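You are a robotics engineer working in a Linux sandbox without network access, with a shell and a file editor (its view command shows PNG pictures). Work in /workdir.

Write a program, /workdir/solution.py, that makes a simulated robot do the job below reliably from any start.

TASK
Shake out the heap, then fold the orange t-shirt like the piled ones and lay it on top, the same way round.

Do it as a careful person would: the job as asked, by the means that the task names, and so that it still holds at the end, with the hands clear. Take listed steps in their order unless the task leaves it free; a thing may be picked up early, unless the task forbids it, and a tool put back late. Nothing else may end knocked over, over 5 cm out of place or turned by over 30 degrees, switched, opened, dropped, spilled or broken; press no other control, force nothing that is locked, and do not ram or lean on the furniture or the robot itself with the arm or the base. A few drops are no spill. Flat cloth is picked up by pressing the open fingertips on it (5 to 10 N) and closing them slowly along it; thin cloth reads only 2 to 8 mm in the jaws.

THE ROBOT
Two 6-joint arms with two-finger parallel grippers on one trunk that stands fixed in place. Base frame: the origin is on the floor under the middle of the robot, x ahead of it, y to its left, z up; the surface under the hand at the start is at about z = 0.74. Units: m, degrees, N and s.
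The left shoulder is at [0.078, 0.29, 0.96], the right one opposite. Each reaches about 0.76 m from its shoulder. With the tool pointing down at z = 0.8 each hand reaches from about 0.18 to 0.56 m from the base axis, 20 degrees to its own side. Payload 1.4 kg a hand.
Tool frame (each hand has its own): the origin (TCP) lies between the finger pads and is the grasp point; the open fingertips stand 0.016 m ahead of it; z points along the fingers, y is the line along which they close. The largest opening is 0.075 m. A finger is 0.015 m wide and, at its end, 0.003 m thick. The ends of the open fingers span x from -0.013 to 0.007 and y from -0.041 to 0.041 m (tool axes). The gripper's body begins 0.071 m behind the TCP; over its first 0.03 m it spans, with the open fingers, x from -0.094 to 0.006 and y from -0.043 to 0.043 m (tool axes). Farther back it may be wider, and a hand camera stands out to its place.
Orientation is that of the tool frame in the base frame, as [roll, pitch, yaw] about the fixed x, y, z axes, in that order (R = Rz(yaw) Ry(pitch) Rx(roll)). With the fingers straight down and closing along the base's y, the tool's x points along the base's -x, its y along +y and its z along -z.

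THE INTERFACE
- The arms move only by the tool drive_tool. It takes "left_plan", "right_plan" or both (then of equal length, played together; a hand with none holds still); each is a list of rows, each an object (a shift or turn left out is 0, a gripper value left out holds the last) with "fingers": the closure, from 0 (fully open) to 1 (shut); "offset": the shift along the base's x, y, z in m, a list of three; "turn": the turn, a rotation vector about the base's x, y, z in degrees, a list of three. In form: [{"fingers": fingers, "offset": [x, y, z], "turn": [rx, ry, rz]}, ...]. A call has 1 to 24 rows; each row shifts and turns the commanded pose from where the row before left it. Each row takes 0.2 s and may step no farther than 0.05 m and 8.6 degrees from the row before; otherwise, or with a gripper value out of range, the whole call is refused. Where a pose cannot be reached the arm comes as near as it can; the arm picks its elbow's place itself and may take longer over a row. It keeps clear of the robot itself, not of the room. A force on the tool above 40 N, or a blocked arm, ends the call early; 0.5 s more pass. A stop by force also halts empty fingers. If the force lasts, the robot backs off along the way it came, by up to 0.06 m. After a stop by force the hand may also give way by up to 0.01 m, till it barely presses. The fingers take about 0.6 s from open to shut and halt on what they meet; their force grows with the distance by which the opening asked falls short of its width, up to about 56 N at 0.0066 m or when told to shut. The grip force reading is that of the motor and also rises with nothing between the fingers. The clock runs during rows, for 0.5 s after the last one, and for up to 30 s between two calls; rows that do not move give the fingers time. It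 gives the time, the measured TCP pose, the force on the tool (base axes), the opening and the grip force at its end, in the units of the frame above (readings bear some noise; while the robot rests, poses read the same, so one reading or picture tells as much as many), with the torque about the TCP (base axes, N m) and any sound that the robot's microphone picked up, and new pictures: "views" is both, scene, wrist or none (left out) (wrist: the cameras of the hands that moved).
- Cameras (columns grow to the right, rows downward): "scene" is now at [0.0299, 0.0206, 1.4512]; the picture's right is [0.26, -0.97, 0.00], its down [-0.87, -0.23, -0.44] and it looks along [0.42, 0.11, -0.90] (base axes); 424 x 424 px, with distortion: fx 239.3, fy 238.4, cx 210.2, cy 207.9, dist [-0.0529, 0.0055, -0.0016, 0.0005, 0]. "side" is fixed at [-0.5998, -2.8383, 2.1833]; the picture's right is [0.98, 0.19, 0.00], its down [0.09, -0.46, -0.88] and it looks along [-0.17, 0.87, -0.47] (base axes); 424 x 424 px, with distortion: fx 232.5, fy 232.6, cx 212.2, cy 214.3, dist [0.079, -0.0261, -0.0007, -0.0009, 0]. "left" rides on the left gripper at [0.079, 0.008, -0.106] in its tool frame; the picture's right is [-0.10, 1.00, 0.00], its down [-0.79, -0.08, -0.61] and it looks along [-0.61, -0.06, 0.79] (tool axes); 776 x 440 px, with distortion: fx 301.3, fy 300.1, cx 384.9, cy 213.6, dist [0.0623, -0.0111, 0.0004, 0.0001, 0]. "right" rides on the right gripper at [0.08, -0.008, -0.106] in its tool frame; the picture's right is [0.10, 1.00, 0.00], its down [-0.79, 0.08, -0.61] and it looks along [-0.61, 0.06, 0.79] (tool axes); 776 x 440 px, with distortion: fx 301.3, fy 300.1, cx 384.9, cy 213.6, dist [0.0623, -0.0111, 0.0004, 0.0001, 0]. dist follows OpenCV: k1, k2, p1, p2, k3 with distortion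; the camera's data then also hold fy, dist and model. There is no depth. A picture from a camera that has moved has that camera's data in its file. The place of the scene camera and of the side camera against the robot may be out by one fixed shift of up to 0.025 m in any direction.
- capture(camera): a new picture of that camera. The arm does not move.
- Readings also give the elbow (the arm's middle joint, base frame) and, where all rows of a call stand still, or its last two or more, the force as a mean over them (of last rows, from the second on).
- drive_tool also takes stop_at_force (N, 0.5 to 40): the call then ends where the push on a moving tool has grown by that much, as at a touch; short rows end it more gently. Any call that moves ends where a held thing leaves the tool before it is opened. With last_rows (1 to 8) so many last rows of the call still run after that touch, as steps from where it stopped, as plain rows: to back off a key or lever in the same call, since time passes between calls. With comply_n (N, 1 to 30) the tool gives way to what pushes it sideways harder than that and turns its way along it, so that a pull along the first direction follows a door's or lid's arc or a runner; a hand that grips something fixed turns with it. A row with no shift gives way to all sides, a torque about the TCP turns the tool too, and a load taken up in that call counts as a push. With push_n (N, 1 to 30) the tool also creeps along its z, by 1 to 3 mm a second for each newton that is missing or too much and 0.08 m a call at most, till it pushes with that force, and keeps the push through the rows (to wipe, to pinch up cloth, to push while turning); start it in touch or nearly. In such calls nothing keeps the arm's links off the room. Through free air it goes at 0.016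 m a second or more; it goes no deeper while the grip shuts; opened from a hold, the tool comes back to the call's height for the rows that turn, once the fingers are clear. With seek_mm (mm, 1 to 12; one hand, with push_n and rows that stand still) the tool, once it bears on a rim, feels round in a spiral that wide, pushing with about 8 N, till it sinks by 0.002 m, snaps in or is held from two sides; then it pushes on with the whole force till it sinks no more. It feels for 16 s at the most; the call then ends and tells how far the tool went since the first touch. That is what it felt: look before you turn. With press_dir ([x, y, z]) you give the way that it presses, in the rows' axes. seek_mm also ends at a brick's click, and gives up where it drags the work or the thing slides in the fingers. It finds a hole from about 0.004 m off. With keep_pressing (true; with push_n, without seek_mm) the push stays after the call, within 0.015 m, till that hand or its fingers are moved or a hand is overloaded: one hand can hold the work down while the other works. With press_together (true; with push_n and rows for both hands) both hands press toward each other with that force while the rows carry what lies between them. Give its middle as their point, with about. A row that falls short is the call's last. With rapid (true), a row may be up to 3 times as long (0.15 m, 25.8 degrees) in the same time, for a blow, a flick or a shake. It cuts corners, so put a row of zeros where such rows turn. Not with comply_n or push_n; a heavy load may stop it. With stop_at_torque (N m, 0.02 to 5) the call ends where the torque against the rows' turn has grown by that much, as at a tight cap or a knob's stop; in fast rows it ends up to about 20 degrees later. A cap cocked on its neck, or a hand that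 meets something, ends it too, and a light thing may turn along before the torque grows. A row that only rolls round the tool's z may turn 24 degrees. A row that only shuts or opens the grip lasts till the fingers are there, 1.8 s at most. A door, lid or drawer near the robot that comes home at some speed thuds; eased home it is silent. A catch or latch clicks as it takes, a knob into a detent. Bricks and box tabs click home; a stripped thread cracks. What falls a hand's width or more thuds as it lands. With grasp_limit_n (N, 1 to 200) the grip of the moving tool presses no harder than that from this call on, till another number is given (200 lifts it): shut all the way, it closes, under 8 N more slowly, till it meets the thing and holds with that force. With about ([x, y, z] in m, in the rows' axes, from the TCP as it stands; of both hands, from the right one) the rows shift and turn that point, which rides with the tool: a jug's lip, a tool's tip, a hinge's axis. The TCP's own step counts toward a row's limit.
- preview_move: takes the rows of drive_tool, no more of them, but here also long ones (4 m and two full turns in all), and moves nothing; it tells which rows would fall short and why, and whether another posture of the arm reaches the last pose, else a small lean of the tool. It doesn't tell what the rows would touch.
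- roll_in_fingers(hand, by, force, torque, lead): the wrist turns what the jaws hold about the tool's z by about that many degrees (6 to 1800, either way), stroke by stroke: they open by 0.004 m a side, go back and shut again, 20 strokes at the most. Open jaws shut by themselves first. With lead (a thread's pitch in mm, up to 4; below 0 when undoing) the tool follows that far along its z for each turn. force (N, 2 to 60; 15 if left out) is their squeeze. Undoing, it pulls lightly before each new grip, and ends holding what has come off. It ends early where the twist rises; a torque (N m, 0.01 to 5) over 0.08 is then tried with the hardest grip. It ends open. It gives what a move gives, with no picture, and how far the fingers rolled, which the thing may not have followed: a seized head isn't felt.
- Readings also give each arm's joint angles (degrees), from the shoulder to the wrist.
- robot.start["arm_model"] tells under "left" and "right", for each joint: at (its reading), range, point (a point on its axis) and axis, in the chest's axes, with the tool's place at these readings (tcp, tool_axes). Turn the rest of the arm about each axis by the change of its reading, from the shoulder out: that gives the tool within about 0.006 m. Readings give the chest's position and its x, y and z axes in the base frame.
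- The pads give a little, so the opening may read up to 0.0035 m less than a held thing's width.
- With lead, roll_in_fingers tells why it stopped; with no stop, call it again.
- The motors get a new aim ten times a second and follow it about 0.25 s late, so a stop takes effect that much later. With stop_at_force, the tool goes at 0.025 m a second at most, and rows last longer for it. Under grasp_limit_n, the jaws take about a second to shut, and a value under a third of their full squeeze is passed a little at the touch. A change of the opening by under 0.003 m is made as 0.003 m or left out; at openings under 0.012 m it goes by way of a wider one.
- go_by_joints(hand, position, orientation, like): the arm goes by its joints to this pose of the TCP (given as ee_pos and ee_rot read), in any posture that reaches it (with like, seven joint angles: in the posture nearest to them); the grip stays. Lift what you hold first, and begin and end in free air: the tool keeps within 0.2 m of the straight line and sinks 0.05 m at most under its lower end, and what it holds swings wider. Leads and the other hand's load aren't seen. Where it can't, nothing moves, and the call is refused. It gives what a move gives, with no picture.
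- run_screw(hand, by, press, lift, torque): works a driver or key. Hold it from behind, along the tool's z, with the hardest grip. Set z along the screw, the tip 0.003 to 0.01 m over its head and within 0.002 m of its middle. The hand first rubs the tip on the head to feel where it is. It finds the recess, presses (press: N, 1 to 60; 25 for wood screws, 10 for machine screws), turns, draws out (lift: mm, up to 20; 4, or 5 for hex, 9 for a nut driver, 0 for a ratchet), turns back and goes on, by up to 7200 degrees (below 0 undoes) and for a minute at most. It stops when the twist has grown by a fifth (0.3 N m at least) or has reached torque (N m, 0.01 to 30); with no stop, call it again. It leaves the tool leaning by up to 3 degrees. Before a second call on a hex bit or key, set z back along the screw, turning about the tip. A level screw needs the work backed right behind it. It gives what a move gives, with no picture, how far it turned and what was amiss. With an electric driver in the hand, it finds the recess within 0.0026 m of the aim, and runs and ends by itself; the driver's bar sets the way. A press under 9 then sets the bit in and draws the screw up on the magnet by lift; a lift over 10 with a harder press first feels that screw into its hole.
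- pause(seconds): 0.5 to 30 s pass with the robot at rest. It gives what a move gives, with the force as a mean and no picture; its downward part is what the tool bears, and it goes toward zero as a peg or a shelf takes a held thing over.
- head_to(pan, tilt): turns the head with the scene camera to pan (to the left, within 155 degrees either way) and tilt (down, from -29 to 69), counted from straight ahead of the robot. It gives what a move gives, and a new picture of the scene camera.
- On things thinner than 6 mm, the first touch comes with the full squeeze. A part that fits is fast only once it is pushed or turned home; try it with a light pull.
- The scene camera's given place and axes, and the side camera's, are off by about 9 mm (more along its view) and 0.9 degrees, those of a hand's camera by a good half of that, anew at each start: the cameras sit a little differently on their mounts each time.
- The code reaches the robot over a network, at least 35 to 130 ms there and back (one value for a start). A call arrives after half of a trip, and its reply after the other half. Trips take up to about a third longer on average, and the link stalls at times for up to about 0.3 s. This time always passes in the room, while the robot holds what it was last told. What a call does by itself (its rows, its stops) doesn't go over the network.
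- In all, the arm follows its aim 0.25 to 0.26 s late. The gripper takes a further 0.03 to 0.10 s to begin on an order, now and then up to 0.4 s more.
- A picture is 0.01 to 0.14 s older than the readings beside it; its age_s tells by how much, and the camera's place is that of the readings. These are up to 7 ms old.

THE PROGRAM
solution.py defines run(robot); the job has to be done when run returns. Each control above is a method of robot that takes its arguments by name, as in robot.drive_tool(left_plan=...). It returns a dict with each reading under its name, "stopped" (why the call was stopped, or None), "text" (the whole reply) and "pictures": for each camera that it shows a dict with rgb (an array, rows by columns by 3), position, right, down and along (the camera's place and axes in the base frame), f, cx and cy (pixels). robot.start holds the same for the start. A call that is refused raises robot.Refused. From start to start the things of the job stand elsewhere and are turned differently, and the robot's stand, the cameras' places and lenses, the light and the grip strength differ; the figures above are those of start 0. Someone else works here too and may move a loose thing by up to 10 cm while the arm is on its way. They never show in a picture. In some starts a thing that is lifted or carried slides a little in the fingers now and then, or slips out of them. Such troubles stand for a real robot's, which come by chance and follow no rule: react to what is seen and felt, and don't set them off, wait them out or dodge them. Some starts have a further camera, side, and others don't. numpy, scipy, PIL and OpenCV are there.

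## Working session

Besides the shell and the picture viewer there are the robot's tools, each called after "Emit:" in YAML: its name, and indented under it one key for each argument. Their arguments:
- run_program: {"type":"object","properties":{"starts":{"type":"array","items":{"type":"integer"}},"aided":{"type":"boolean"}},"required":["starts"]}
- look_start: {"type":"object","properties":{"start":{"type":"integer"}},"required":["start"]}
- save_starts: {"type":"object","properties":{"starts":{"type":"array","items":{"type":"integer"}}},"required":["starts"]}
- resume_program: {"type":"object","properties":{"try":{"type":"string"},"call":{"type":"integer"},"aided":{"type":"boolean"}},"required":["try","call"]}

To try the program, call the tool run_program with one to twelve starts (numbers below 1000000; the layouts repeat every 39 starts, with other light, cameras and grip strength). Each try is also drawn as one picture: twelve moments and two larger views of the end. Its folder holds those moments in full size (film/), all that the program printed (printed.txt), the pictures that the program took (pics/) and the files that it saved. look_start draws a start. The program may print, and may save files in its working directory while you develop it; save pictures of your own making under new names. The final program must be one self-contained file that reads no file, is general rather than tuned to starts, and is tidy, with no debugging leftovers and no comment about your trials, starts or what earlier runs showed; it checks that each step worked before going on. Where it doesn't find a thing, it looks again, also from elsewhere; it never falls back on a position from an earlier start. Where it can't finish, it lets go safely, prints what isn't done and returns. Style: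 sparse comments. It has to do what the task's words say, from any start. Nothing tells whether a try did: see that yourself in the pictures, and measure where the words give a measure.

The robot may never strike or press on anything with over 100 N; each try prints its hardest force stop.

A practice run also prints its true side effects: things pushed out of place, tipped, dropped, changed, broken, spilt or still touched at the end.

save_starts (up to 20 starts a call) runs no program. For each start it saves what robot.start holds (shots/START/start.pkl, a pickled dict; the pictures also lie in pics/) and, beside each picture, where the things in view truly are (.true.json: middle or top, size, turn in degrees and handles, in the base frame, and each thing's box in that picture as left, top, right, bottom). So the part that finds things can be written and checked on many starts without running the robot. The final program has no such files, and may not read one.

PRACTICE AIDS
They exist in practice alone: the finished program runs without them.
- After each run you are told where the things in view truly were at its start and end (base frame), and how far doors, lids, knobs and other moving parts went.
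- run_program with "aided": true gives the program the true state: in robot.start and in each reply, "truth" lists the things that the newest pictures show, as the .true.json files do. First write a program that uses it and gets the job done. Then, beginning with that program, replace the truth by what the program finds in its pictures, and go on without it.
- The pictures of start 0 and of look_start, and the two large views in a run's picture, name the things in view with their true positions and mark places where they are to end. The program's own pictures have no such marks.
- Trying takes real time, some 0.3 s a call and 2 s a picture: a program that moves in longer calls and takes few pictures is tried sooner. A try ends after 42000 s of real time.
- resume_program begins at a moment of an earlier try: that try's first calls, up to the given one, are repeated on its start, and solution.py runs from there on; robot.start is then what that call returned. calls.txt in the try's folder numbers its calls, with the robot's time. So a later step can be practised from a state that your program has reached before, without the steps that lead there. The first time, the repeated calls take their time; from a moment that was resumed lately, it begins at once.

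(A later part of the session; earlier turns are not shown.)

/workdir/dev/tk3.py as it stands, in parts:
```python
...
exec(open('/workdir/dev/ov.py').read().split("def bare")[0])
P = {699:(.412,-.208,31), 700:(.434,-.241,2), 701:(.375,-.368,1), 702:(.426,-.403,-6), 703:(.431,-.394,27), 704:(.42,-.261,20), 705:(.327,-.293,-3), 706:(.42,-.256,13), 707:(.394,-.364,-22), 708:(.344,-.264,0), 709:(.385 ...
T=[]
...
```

View /workdir/m.png

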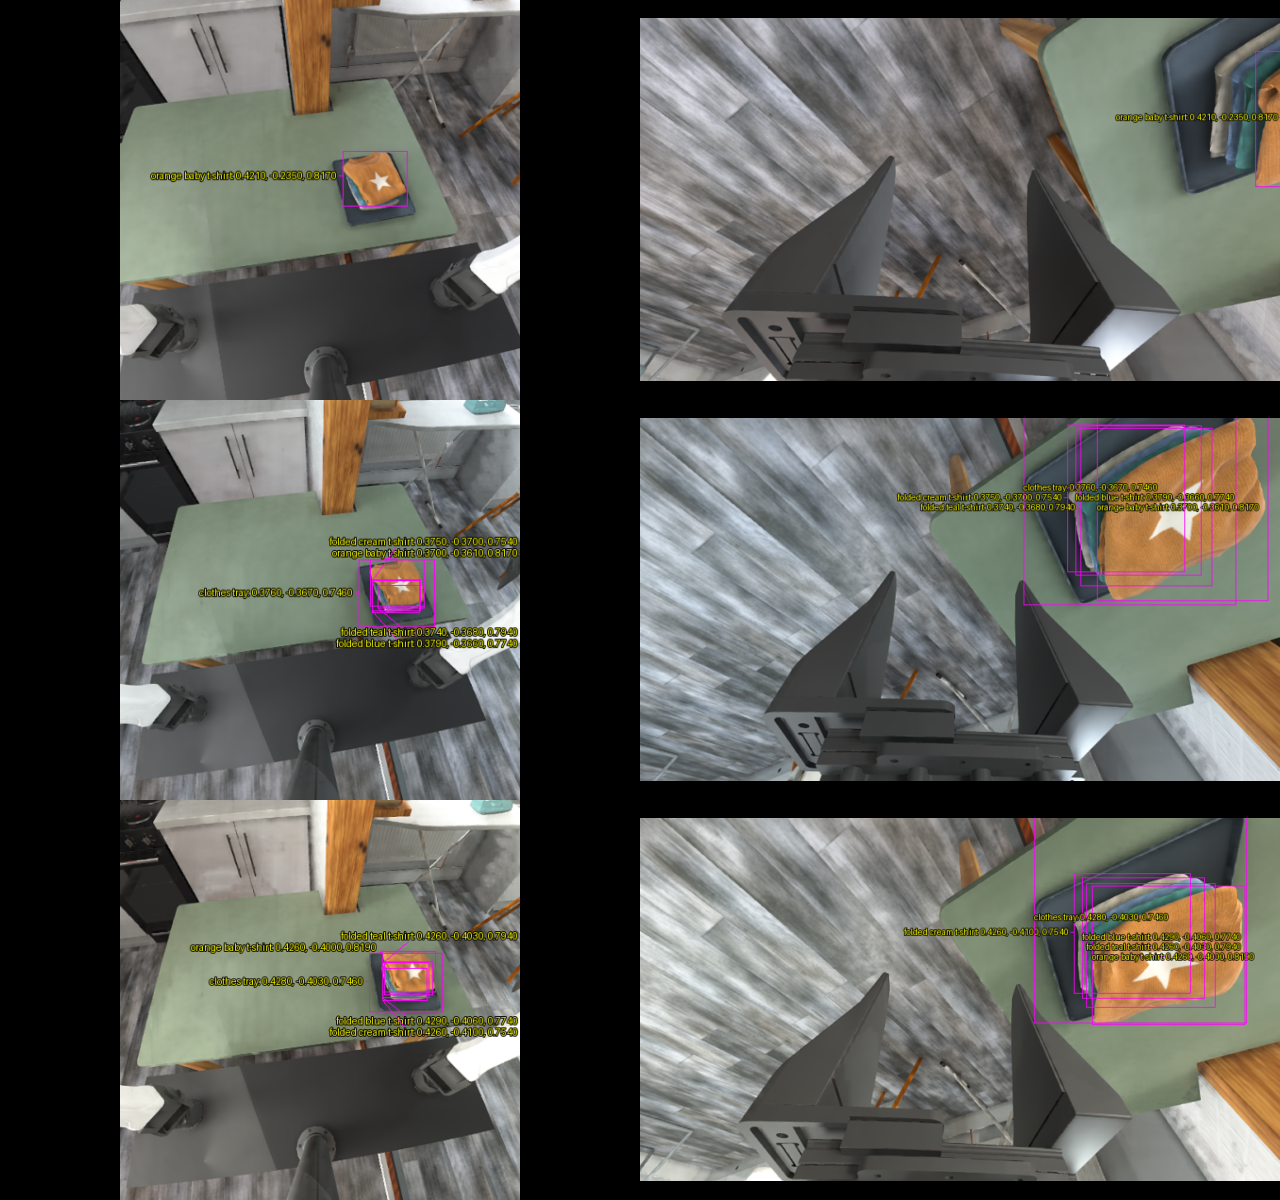

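View /workdir/m2.png

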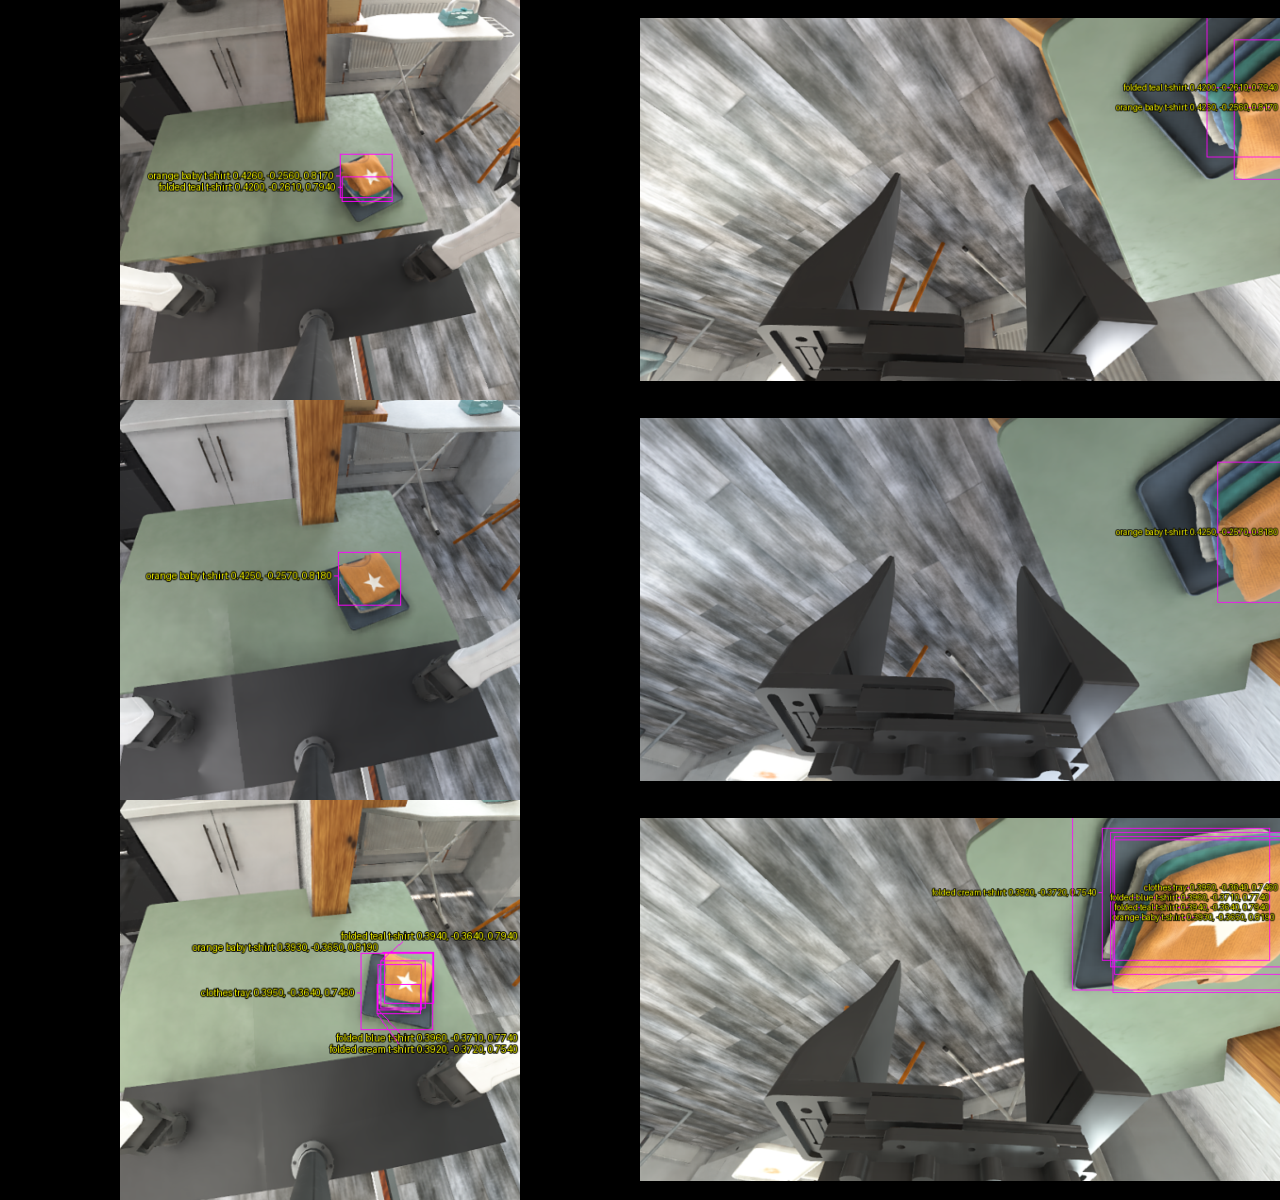

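Emit:
run_program:
  starts: [711,712,713,714,715,716,717,718,719,720,721,722]

```text
start 711: the program ran to its end; ended at 300 s after 122 calls; force stops 0; side effects: none; picture: runs/118_start711/film.png
truly, at the start (base frame, m): orange baby t-shirt middle [0.414, 0.087, 0.742], its own corners (two of the hem, then the upper outer ends) [[0.194, 0.138, 0.742], [0.301, -0.109, 0.744], [0.578, -0.07, 0.743], [0.412, 0.313, 0.743]], the middle of its top edge [0.562, 0.151, 0.742], 100% lying open; folded teal t-shirt middle [0.389, -0.307, 0.794], turned -104.0 degrees; folded blue t-shirt middle [0.391, -0.315, 0.774], turned -103.0 degrees; folded cream t-shirt middle [0.388, -0.317, 0.754], turned -105.0 degrees; clothes tray middle [0.39, -0.306, 0.746], turned -104.0 degrees
truly, at the end (base frame, m): orange baby t-shirt middle [0.385, -0.309, 0.818], its own corners (two of the hem, then the upper outer ends) [[0.452, -0.283, 0.813], [0.395, -0.404, 0.803], [0.445, -0.309, 0.82], [0.425, -0.284, 0.814]], the middle of its top edge [0.481, -0.324, 0.797], 30% lying open; folded teal t-shirt middle [0.389, -0.307, 0.794], turned -104.0 degrees; folded blue t-shirt middle [0.391, -0.315, 0.774], turned -103.0 degrees; folded cream t-shirt middle [0.388, -0.317, 0.754], turned -105.0 degrees; clothes tray middle [0.39, -0.306, 0.746], turned -104.0 degrees
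Not done: the lower layer of the shirt sticks out

start 712: the program ran to its end; ended at 315 s after 123 calls; force stops 0; side effects: none; picture: runs/118_start712/film.png
truly, at the start (base frame, m): orange baby t-shirt middle [0.402, 0.195, 0.742], its own corners (two of the hem, then the upper outer ends) [[0.199, 0.295, 0.742], [0.248, 0.03, 0.744], [0.526, 0.005, 0.743], [0.451, 0.416, 0.743]], the middle of its top edge [0.561, 0.224, 0.742], 100% lying open; folded teal t-shirt middle [0.368, -0.249, 0.794], turned -89.0 degrees; folded blue t-shirt middle [0.373, -0.247, 0.774], turned -89.0 degrees; folded cream t-shirt middle [0.369, -0.251, 0.754], turned -90.0 degrees; clothes tray middle [0.369, -0.248, 0.746], turned -89.0 degrees
truly, at the end (base frame, m): orange baby t-shirt middle [0.352, -0.248, 0.818], its own corners (two of the hem, then the upper outer ends) [[0.411, -0.229, 0.809], [0.406, -0.256, 0.81], [0.419, -0.233, 0.805], [0.338, -0.243, 0.809]], the middle of its top edge [0.445, -0.233, 0.806], 29% lying open; folded teal t-shirt middle [0.368, -0.249, 0.794], turned -89.0 degrees; folded blue t-shirt middle [0.373, -0.247, 0.774], turned -89.0 degrees; folded cream t-shirt middle [0.369, -0.251, 0.754], turned -90.0 degrees; clothes tray middle [0.369, -0.249, 0.746], turned -89.0 degrees

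start 713: the program ran to its end; ended at 291 s after 124 calls; force stops 0; side effects: none; picture: runs/118_start713/film.png
truly, at the start (base frame, m): orange baby t-shirt middle [0.477, 0.036, 0.742], its own corners (two of the hem, then the upper outer ends) [[0.341, 0.217, 0.742], [0.265, -0.041, 0.744], [0.502, -0.189, 0.743], [0.621, 0.211, 0.743]], the middle of its top edge [0.632, -0.01, 0.742], 100% lying open; folded teal t-shirt middle [0.493, -0.383, 0.794], turned -81.0 degrees; folded blue t-shirt middle [0.497, -0.376, 0.774], turned -80.0 degrees; folded cream t-shirt middle [0.495, -0.379, 0.754], turned -81.0 degrees; clothes tray middle [0.494, -0.382, 0.746], turned -81.0 degrees
truly, at the end (base frame, m): orange baby t-shirt middle [0.487, -0.382, 0.82], its own corners (two of the hem, then the upper outer ends) [[0.518, -0.345, 0.806], [0.522, -0.372, 0.807], [0.506, -0.376, 0.816], [0.511, -0.318, 0.807]], the middle of its top edge [0.587, -0.363, 0.797], 29% lying open; folded teal t-shirt middle [0.493, -0.383, 0.794], turned -81.0 degrees; folded blue t-shirt middle [0.497, -0.376, 0.774], turned -80.0 degrees; folded cream t-shirt middle [0.495, -0.379, 0.754], turned -81.0 degrees; clothes tray middle [0.494, -0.382, 0.746], turned -81.0 degrees

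start 714: the program ran to its end; ended at 336 s after 139 calls; force stops 0; side effects: none; picture: runs/118_start714/film.png
truly, at the start (base frame, m): orange baby t-shirt middle [0.427, 0.252, 0.742], its own corners (two of the hem, then the upper outer ends) [[0.304, 0.442, 0.742], [0.21, 0.19, 0.744], [0.436, 0.025, 0.743], [0.583, 0.417, 0.743]], the middle of its top edge [0.578, 0.195, 0.742], 100% lying open; folded teal t-shirt middle [0.368, -0.177, 0.794], turned -100.0 degrees; folded blue t-shirt middle [0.371, -0.183, 0.774], turned -99.0 degrees; folded cream t-shirt middle [0.368, -0.186, 0.754], turned -101.0 degrees; clothes tray middle [0.369, -0.176, 0.746], turned -100.0 degrees
truly, at the end (base frame, m): orange baby t-shirt middle [0.362, -0.181, 0.818], its own corners (two of the hem, then the upper outer ends) [[0.418, -0.157, 0.809], [0.397, -0.252, 0.809], [0.417, -0.179, 0.806], [0.369, -0.169, 0.811]], the middle of its top edge [0.462, -0.202, 0.8], 31% lying open

start 715: the program ran to its end; ended at 277 s after 117 calls; force stops 0; side effects: none; picture: runs/118_start715/film.png
truly, at the start (base frame, m): orange baby t-shirt middle [0.373, 0.141, 0.742], its own corners (two of the hem, then the upper outer ends) [[0.214, 0.301, 0.742], [0.173, 0.035, 0.744], [0.429, -0.079, 0.743], [0.492, 0.334, 0.743]], the middle of its top edge [0.533, 0.116, 0.742], 100% lying open; folded teal t-shirt middle [0.324, -0.296, 0.794], turned -63.0 degrees; folded blue t-shirt middle [0.325, -0.292, 0.774], turned -62.0 degrees; folded cream t-shirt middle [0.325, -0.295, 0.754], turned -64.0 degrees; clothes tray middle [0.325, -0.295, 0.746], turned -63.0 degrees
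truly, at the end (base frame, m): orange baby t-shirt middle [0.319, -0.303, 0.819], its own corners (two of the hem, then the upper outer ends) [[0.363, -0.271, 0.807], [0.366, -0.293, 0.808], [0.342, -0.282, 0.818], [0.321, -0.28, 0.813]], the middle of its top edge [0.402, -0.251, 0.805], 31% lying open; folded teal t-shirt middle [0.324, -0.296, 0.794], turned -63.0 degrees; folded blue t-shirt middle [0.325, -0.292, 0.774], turned -62.0 degrees; folded cream t-shirt middle [0.324, -0.295, 0.754], turned -64.0 degrees; clothes tray middle [0.325, -0.295, 0.746], turned -63.0 degrees

start 716: the program ran to its end; ended at 350 s after 145 calls; force stops 0; side effects: none; picture: runs/118_start716/film.png
truly, at the start (base frame, m): orange baby t-shirt middle [0.467, 0.064, 0.742], its own corners (two of the hem, then the upper outer ends) [[0.28, 0.192, 0.742], [0.289, -0.077, 0.744], [0.561, -0.142, 0.743], [0.547, 0.276, 0.743]], the middle of its top edge [0.627, 0.07, 0.742], 100% lying open; folded teal t-shirt middle [0.372, -0.405, 0.794], turned -64.0 degrees; folded blue t-shirt middle [0.374, -0.4, 0.774], turned -64.0 degrees; folded cream t-shirt middle [0.373, -0.403, 0.754], turned -65.0 degrees; clothes tray middle [0.373, -0.404, 0.746], turned -64.0 degrees
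truly, at the end (base frame, m): orange baby t-shirt middle [0.364, -0.393, 0.817], its own corners (two of the hem, then the upper outer ends) [[0.39, -0.337, 0.806], [0.412, -0.394, 0.812], [0.38, -0.377, 0.814], [0.376, -0.352, 0.815]], the middle of its top edge [0.455, -0.35, 0.792], 31% lying open; folded teal t-shirt middle [0.369, -0.397, 0.794], turned -58.0 degrees; folded blue t-shirt middle [0.369, -0.396, 0.774], turned -58.0 degrees; folded cream t-shirt middle [0.369, -0.399, 0.754], turned -59.0 degrees; clothes tray middle [0.373, -0.404, 0.746], turned -64.0 degrees

start 717: the program ran to its end; ended at 297 s after 123 calls; force stops 0; side effects: none; picture: runs/118_start717/film.png
truly, at the start (base frame, m): orange baby t-shirt middle [0.39, 0.091, 0.742], its own corners (two of the hem, then the upper outer ends) [[0.213, 0.232, 0.742], [0.203, -0.037, 0.744], [0.47, -0.121, 0.743], [0.485, 0.297, 0.743]], the middle of its top edge [0.55, 0.085, 0.742], 100% lying open; folded teal t-shirt middle [0.382, -0.279, 0.794], turned -111.0 degrees; folded blue t-shirt middle [0.384, -0.287, 0.774], turned -111.0 degrees; folded cream t-shirt middle [0.381, -0.288, 0.754], turned -112.0 degrees; clothes tray middle [0.383, -0.279, 0.746], turned -111.0 degrees
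truly, at the end (base frame, m): orange baby t-shirt middle [0.381, -0.28, 0.818], its own corners (two of the hem, then the upper outer ends) [[0.448, -0.276, 0.807], [0.406, -0.333, 0.812], [0.419, -0.295, 0.814], [0.428, -0.301, 0.805]], the middle of its top edge [0.467, -0.316, 0.798], 31% lying open; folded teal t-shirt middle [0.381, -0.278, 0.794], turned -112.0 degrees; folded blue t-shirt middle [0.384, -0.286, 0.774], turned -111.0 degrees; folded cream t-shirt middle [0.38, -0.287, 0.754], turned -113.0 degrees; clothes tray middle [0.383, -0.279, 0.746], turned -111.0 degrees

start 718: the program ran to its end; ended at 301 s after 122 calls; force stops 0; side effects: none; picture: runs/118_start718/film.png
truly, at the start (base frame, m): orange baby t-shirt middle [0.419, 0.196, 0.742], its own corners (two of the hem, then the upper outer ends) [[0.246, 0.343, 0.742], [0.228, 0.074, 0.744], [0.492, -0.019, 0.743], [0.52, 0.398, 0.743]], the middle of its top edge [0.579, 0.185, 0.742], 100% lying open; folded teal t-shirt middle [0.361, -0.213, 0.794], turned -105.0 degrees; folded blue t-shirt middle [0.363, -0.221, 0.774], turned -104.0 degrees; folded cream t-shirt middle [0.36, -0.223, 0.754], turned -106.0 degrees; clothes tray middle [0.362, -0.213, 0.746], turned -105.0 degrees
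truly, at the end (base frame, m): orange baby t-shirt middle [0.349, -0.214, 0.818], its own corners (two of the hem, then the upper outer ends) [[0.434, -0.195, 0.813], [0.418, -0.257, 0.808], [0.367, -0.207, 0.821], [0.345, -0.216, 0.809]], the middle of its top edge [0.435, -0.224, 0.81], 27% lying open

start 719: the program ran to its end; ended at 315 s after 128 calls; force stops 0; side effects: none; picture: runs/118_start719/film.png
truly, at the start (base frame, m): orange baby t-shirt middle [0.426, 0.028, 0.742], its own corners (two of the hem, then the upper outer ends) [[0.237, 0.154, 0.742], [0.25, -0.115, 0.744], [0.523, -0.177, 0.743], [0.503, 0.241, 0.743]], the middle of its top edge [0.586, 0.036, 0.742], 100% lying open; folded teal t-shirt middle [0.324, -0.377, 0.794], turned -72.0 degrees; folded blue t-shirt middle [0.327, -0.37, 0.774], turned -72.0 degrees; folded cream t-shirt middle [0.326, -0.374, 0.754], turned -73.0 degrees; clothes tray middle [0.325, -0.376, 0.746], turned -72.0 degrees
truly, at the end (base frame, m): orange baby t-shirt middle [0.333, -0.366, 0.818], its own corners (two of the hem, then the upper outer ends) [[0.384, -0.279, 0.804], [0.38, -0.373, 0.81], [0.367, -0.359, 0.813], [0.345, -0.357, 0.814]], the middle of its top edge [0.406, -0.324, 0.793], 28% lying open; folded teal t-shirt middle [0.324, -0.376, 0.794], turned -71.0 degrees; folded blue t-shirt middle [0.327, -0.369, 0.774], turned -71.0 degrees; folded cream t-shirt middle [0.325, -0.373, 0.754], turned -72.0 degrees; clothes tray middle [0.325, -0.376, 0.746], turned -72.0 degrees
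Not done: the lower layer of the shirt sticks out

start 720: the program ran to its end; ended at 317 s after 137 calls; force stops 0; side effects: none; picture: runs/118_start720/film.png
truly, at the start (base frame, m): orange baby t-shirt middle [0.399, 0.163, 0.742], its own corners (two of the hem, then the upper outer ends) [[0.211, 0.289, 0.742], [0.225, 0.02, 0.744], [0.498, -0.041, 0.743], [0.476, 0.377, 0.743]], the middle of its top edge [0.56, 0.172, 0.742], 100% lying open; folded teal t-shirt middle [0.401, -0.278, 0.794], turned -81.0 degrees; folded blue t-shirt middle [0.406, -0.271, 0.774], turned -81.0 degrees; folded cream t-shirt middle [0.403, -0.274, 0.754], turned -82.0 degrees; clothes tray middle [0.402, -0.277, 0.746], turned -81.0 degrees
truly, at the end (base frame, m): orange baby t-shirt middle [0.395, -0.274, 0.817], its own corners (two of the hem, then the upper outer ends) [[0.436, -0.229, 0.811], [0.471, -0.296, 0.814], [0.399, -0.272, 0.826], [0.415, -0.28, 0.809]], the middle of its top edge [0.492, -0.253, 0.803], 30% lying open; folded teal t-shirt middle [0.401, -0.278, 0.794], turned -81.0 degrees; folded blue t-shirt middle [0.406, -0.271, 0.774], turned -81.0 degrees; folded cream t-shirt middle [0.403, -0.274, 0.754], turned -82.0 degrees; clothes tray middle [0.402, -0.277, 0.746], turned -81.0 degrees

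start 721: the program ran to its end; ended at 279 s after 114 calls; force stops 0; side effects: none; picture: runs/118_start721/film.png
truly, at the start (base frame, m): orange baby t-shirt middle [0.42, 0.123, 0.742], its own corners (two of the hem, then the upper outer ends) [[0.221, 0.229, 0.742], [0.26, -0.037, 0.744], [0.538, -0.071, 0.743], [0.477, 0.342, 0.743]], the middle of its top edge [0.58, 0.146, 0.742], 100% lying open; folded teal t-shirt middle [0.409, -0.33, 0.794], turned -102.0 degrees; folded blue t-shirt middle [0.412, -0.337, 0.774], turned -101.0 degrees; folded cream t-shirt middle [0.409, -0.34, 0.754], turned -102.0 degrees; clothes tray middle [0.41, -0.329, 0.746], turned -102.0 degrees
truly, at the end (base frame, m): orange baby t-shirt middle [0.412, -0.338, 0.818], its own corners (two of the hem, then the upper outer ends) [[0.489, -0.296, 0.807], [0.44, -0.364, 0.814], [0.452, -0.347, 0.813], [0.435, -0.352, 0.813]], the middle of its top edge [0.504, -0.337, 0.796], 30% lying open; folded teal t-shirt middle [0.409, -0.33, 0.794], turned -102.0 degrees; folded blue t-shirt middle [0.412, -0.337, 0.774], turned -101.0 degrees; folded cream t-shirt middle [0.409, -0.34, 0.754], turned -102.0 degrees; clothes tray middle [0.41, -0.329, 0.746], turned -102.0 degrees

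start 722: the program ran to its end; ended at 299 s after 125 calls; force stops 0; side effects: none; picture: runs/118_start722/film.png
truly, at the start (base frame, m): orange baby t-shirt middle [0.422, 0.1, 0.742], its own corners (two of the hem, then the upper outer ends) [[0.256, 0.254, 0.742], [0.226, -0.013, 0.744], [0.485, -0.118, 0.743], [0.532, 0.297, 0.743]], the middle of its top edge [0.581, 0.081, 0.742], 100% lying open; folded teal t-shirt middle [0.381, -0.333, 0.794], turned -94.0 degrees; folded blue t-shirt middle [0.384, -0.334, 0.774], turned -94.0 degrees; folded cream t-shirt middle [0.381, -0.338, 0.754], turned -95.0 degrees; clothes tray middle [0.382, -0.332, 0.746], turned -94.0 degrees
truly, at the end (base frame, m): orange baby t-shirt middle [0.381, -0.343, 0.817], its own corners (two of the hem, then the upper outer ends) [[0.446, -0.332, 0.809], [0.422, -0.414, 0.806], [0.428, -0.314, 0.819], [0.411, -0.365, 0.81]], the middle of its top edge [0.474, -0.347, 0.799], 30% lying open; folded teal t-shirt middle [0.381, -0.333, 0.794], turned -94.0 degrees; folded blue t-shirt middle [0.384, -0.334, 0.774], turned -94.0 degrees; folded cream t-shirt middle [0.381, -0.338, 0.754], turned -95.0 degrees; clothes tray middle [0.382, -0.332, 0.746], turned -94.0 degrees
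```

```bash
cd /workdir && python3 - <<'EOF'
s=open('dev/tk3.py').read()
s=s.replace("710:(.404,-.201,-6)}","710:(.404,-.201,-6),711:(.389,-.307,-14),712:(.368,-.249,1),713:(.493,-.383,9),714:(.368,-.177,-10),715:(.324,-.296,27),716:(.372,-.405,26),717:(.382,-.279,-21),718:(.361,-.213,-15),719:(.324,-.377,18),720:(.401,-.278,9),721:(.409,-.33,-12),722:(.381,-.333,-4)}")
open('dev/tk3.py','w').write(s)
EOF
python3 dev/tk3.py runs/118_start*; python3 dev/fin.py 118 711 712 713 714 715 716 717 718 719 720 721 722
```

```text
711 [-84. -95.] [90. 74.] [174. 169.] [0, 20]
712 [-75. -84.] [87. 82.] [163. 167.] [2, 0]
713 [-54. -82.] [92. 79.] [147. 161.] [1, 0]
714 [-68. -97.] [94. 73.] [162. 170.] [2, 11]
715 [-66. -88.] [93. 82.] [158. 170.] [0, 0]
716 [-89. -69.] [97. 95.] [186. 164.] [8, 0]
717 [-61. -90.] [88. 87.] [149. 177.] [0, 0]
718 [-55. -80.] [83. 76.] [137. 156.] [0, 3]
719 [-71. -69.] [97. 96.] [167. 164.] [0, 1]
720 [-59. -76.] [90. 89.] [148. 164.] [3, 1]
721 [-60. -90.] [96. 84.] [156. 174.] [0, 0]
722 [-56. -92.] [93. 75.] [149. 167.] [1, 0]
 711 beyond near  -5 far  -3 right   9 left   0 | size 168 x 167 (176 x 158) fill 0.87 turn   1 star [-14.   5.] Not done: the lower layer of the shirt sticks out; 
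 712 beyond near   8 far  -8 right  -2 left   0 | size 175 x 156 (176 x 158) fill 0.89 turn  -2 star [-40.   5.] 
 713 beyond near -10 far  -5 right   0 left  -2 | size 161 x 156 (176 x 158) fill 0.90 turn   2 star [-13.  -6.] 
 714 beyond near   1 far   5 right  14 left  -9 | size 181 x 164 (176 x 158) fill 0.90 turn  -4 star [-18.  -3.] 
 715 beyond near   3 far   5 right   3 left   6 | size 184 x 167 (176 x 158) fill 0.87 turn   5 star [-24.  -3.] 
 716 beyond near   2 far   9 right -14 left  20 | size 186 x 165 (176 x 158) fill 0.85 turn   5 star [-17.  15.] 
 717 beyond near  -3 far  -7 right   9 left   9 | size 166 x 175 (176 x 158) fill 0.85 turn  -2 star [-21.  -2.] 
 718 beyond near   2 far  -9 right  -1 left  -1 | size 169 x 156 (176 x 158) fill 0.89 turn   7 star [-35.  -1.] 
 719 beyond near -16 far  12 right  -6 left  30 | size 172 x 182 (176 x 158) fill 0.83 turn   2 star [-6.  8.] Not done: the lower layer of the shirt sticks out; 
 720 beyond near   0 far   1 right  -1 left  16 | size 177 x 174 (176 x 158) fill 0.87 turn   5 star [-18.  -1.] 
 721 beyond near -13 far  -2 right   8 left   5 | size 162 x 172 (176 x 158) fill 0.87 turn  -2 star [-14.  -2.] 
 722 beyond near -10 far   1 right  11 left   1 | size 167 x 170 (176 x 158) fill 0.88 turn  -1 star [-20.  -1.] 
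```

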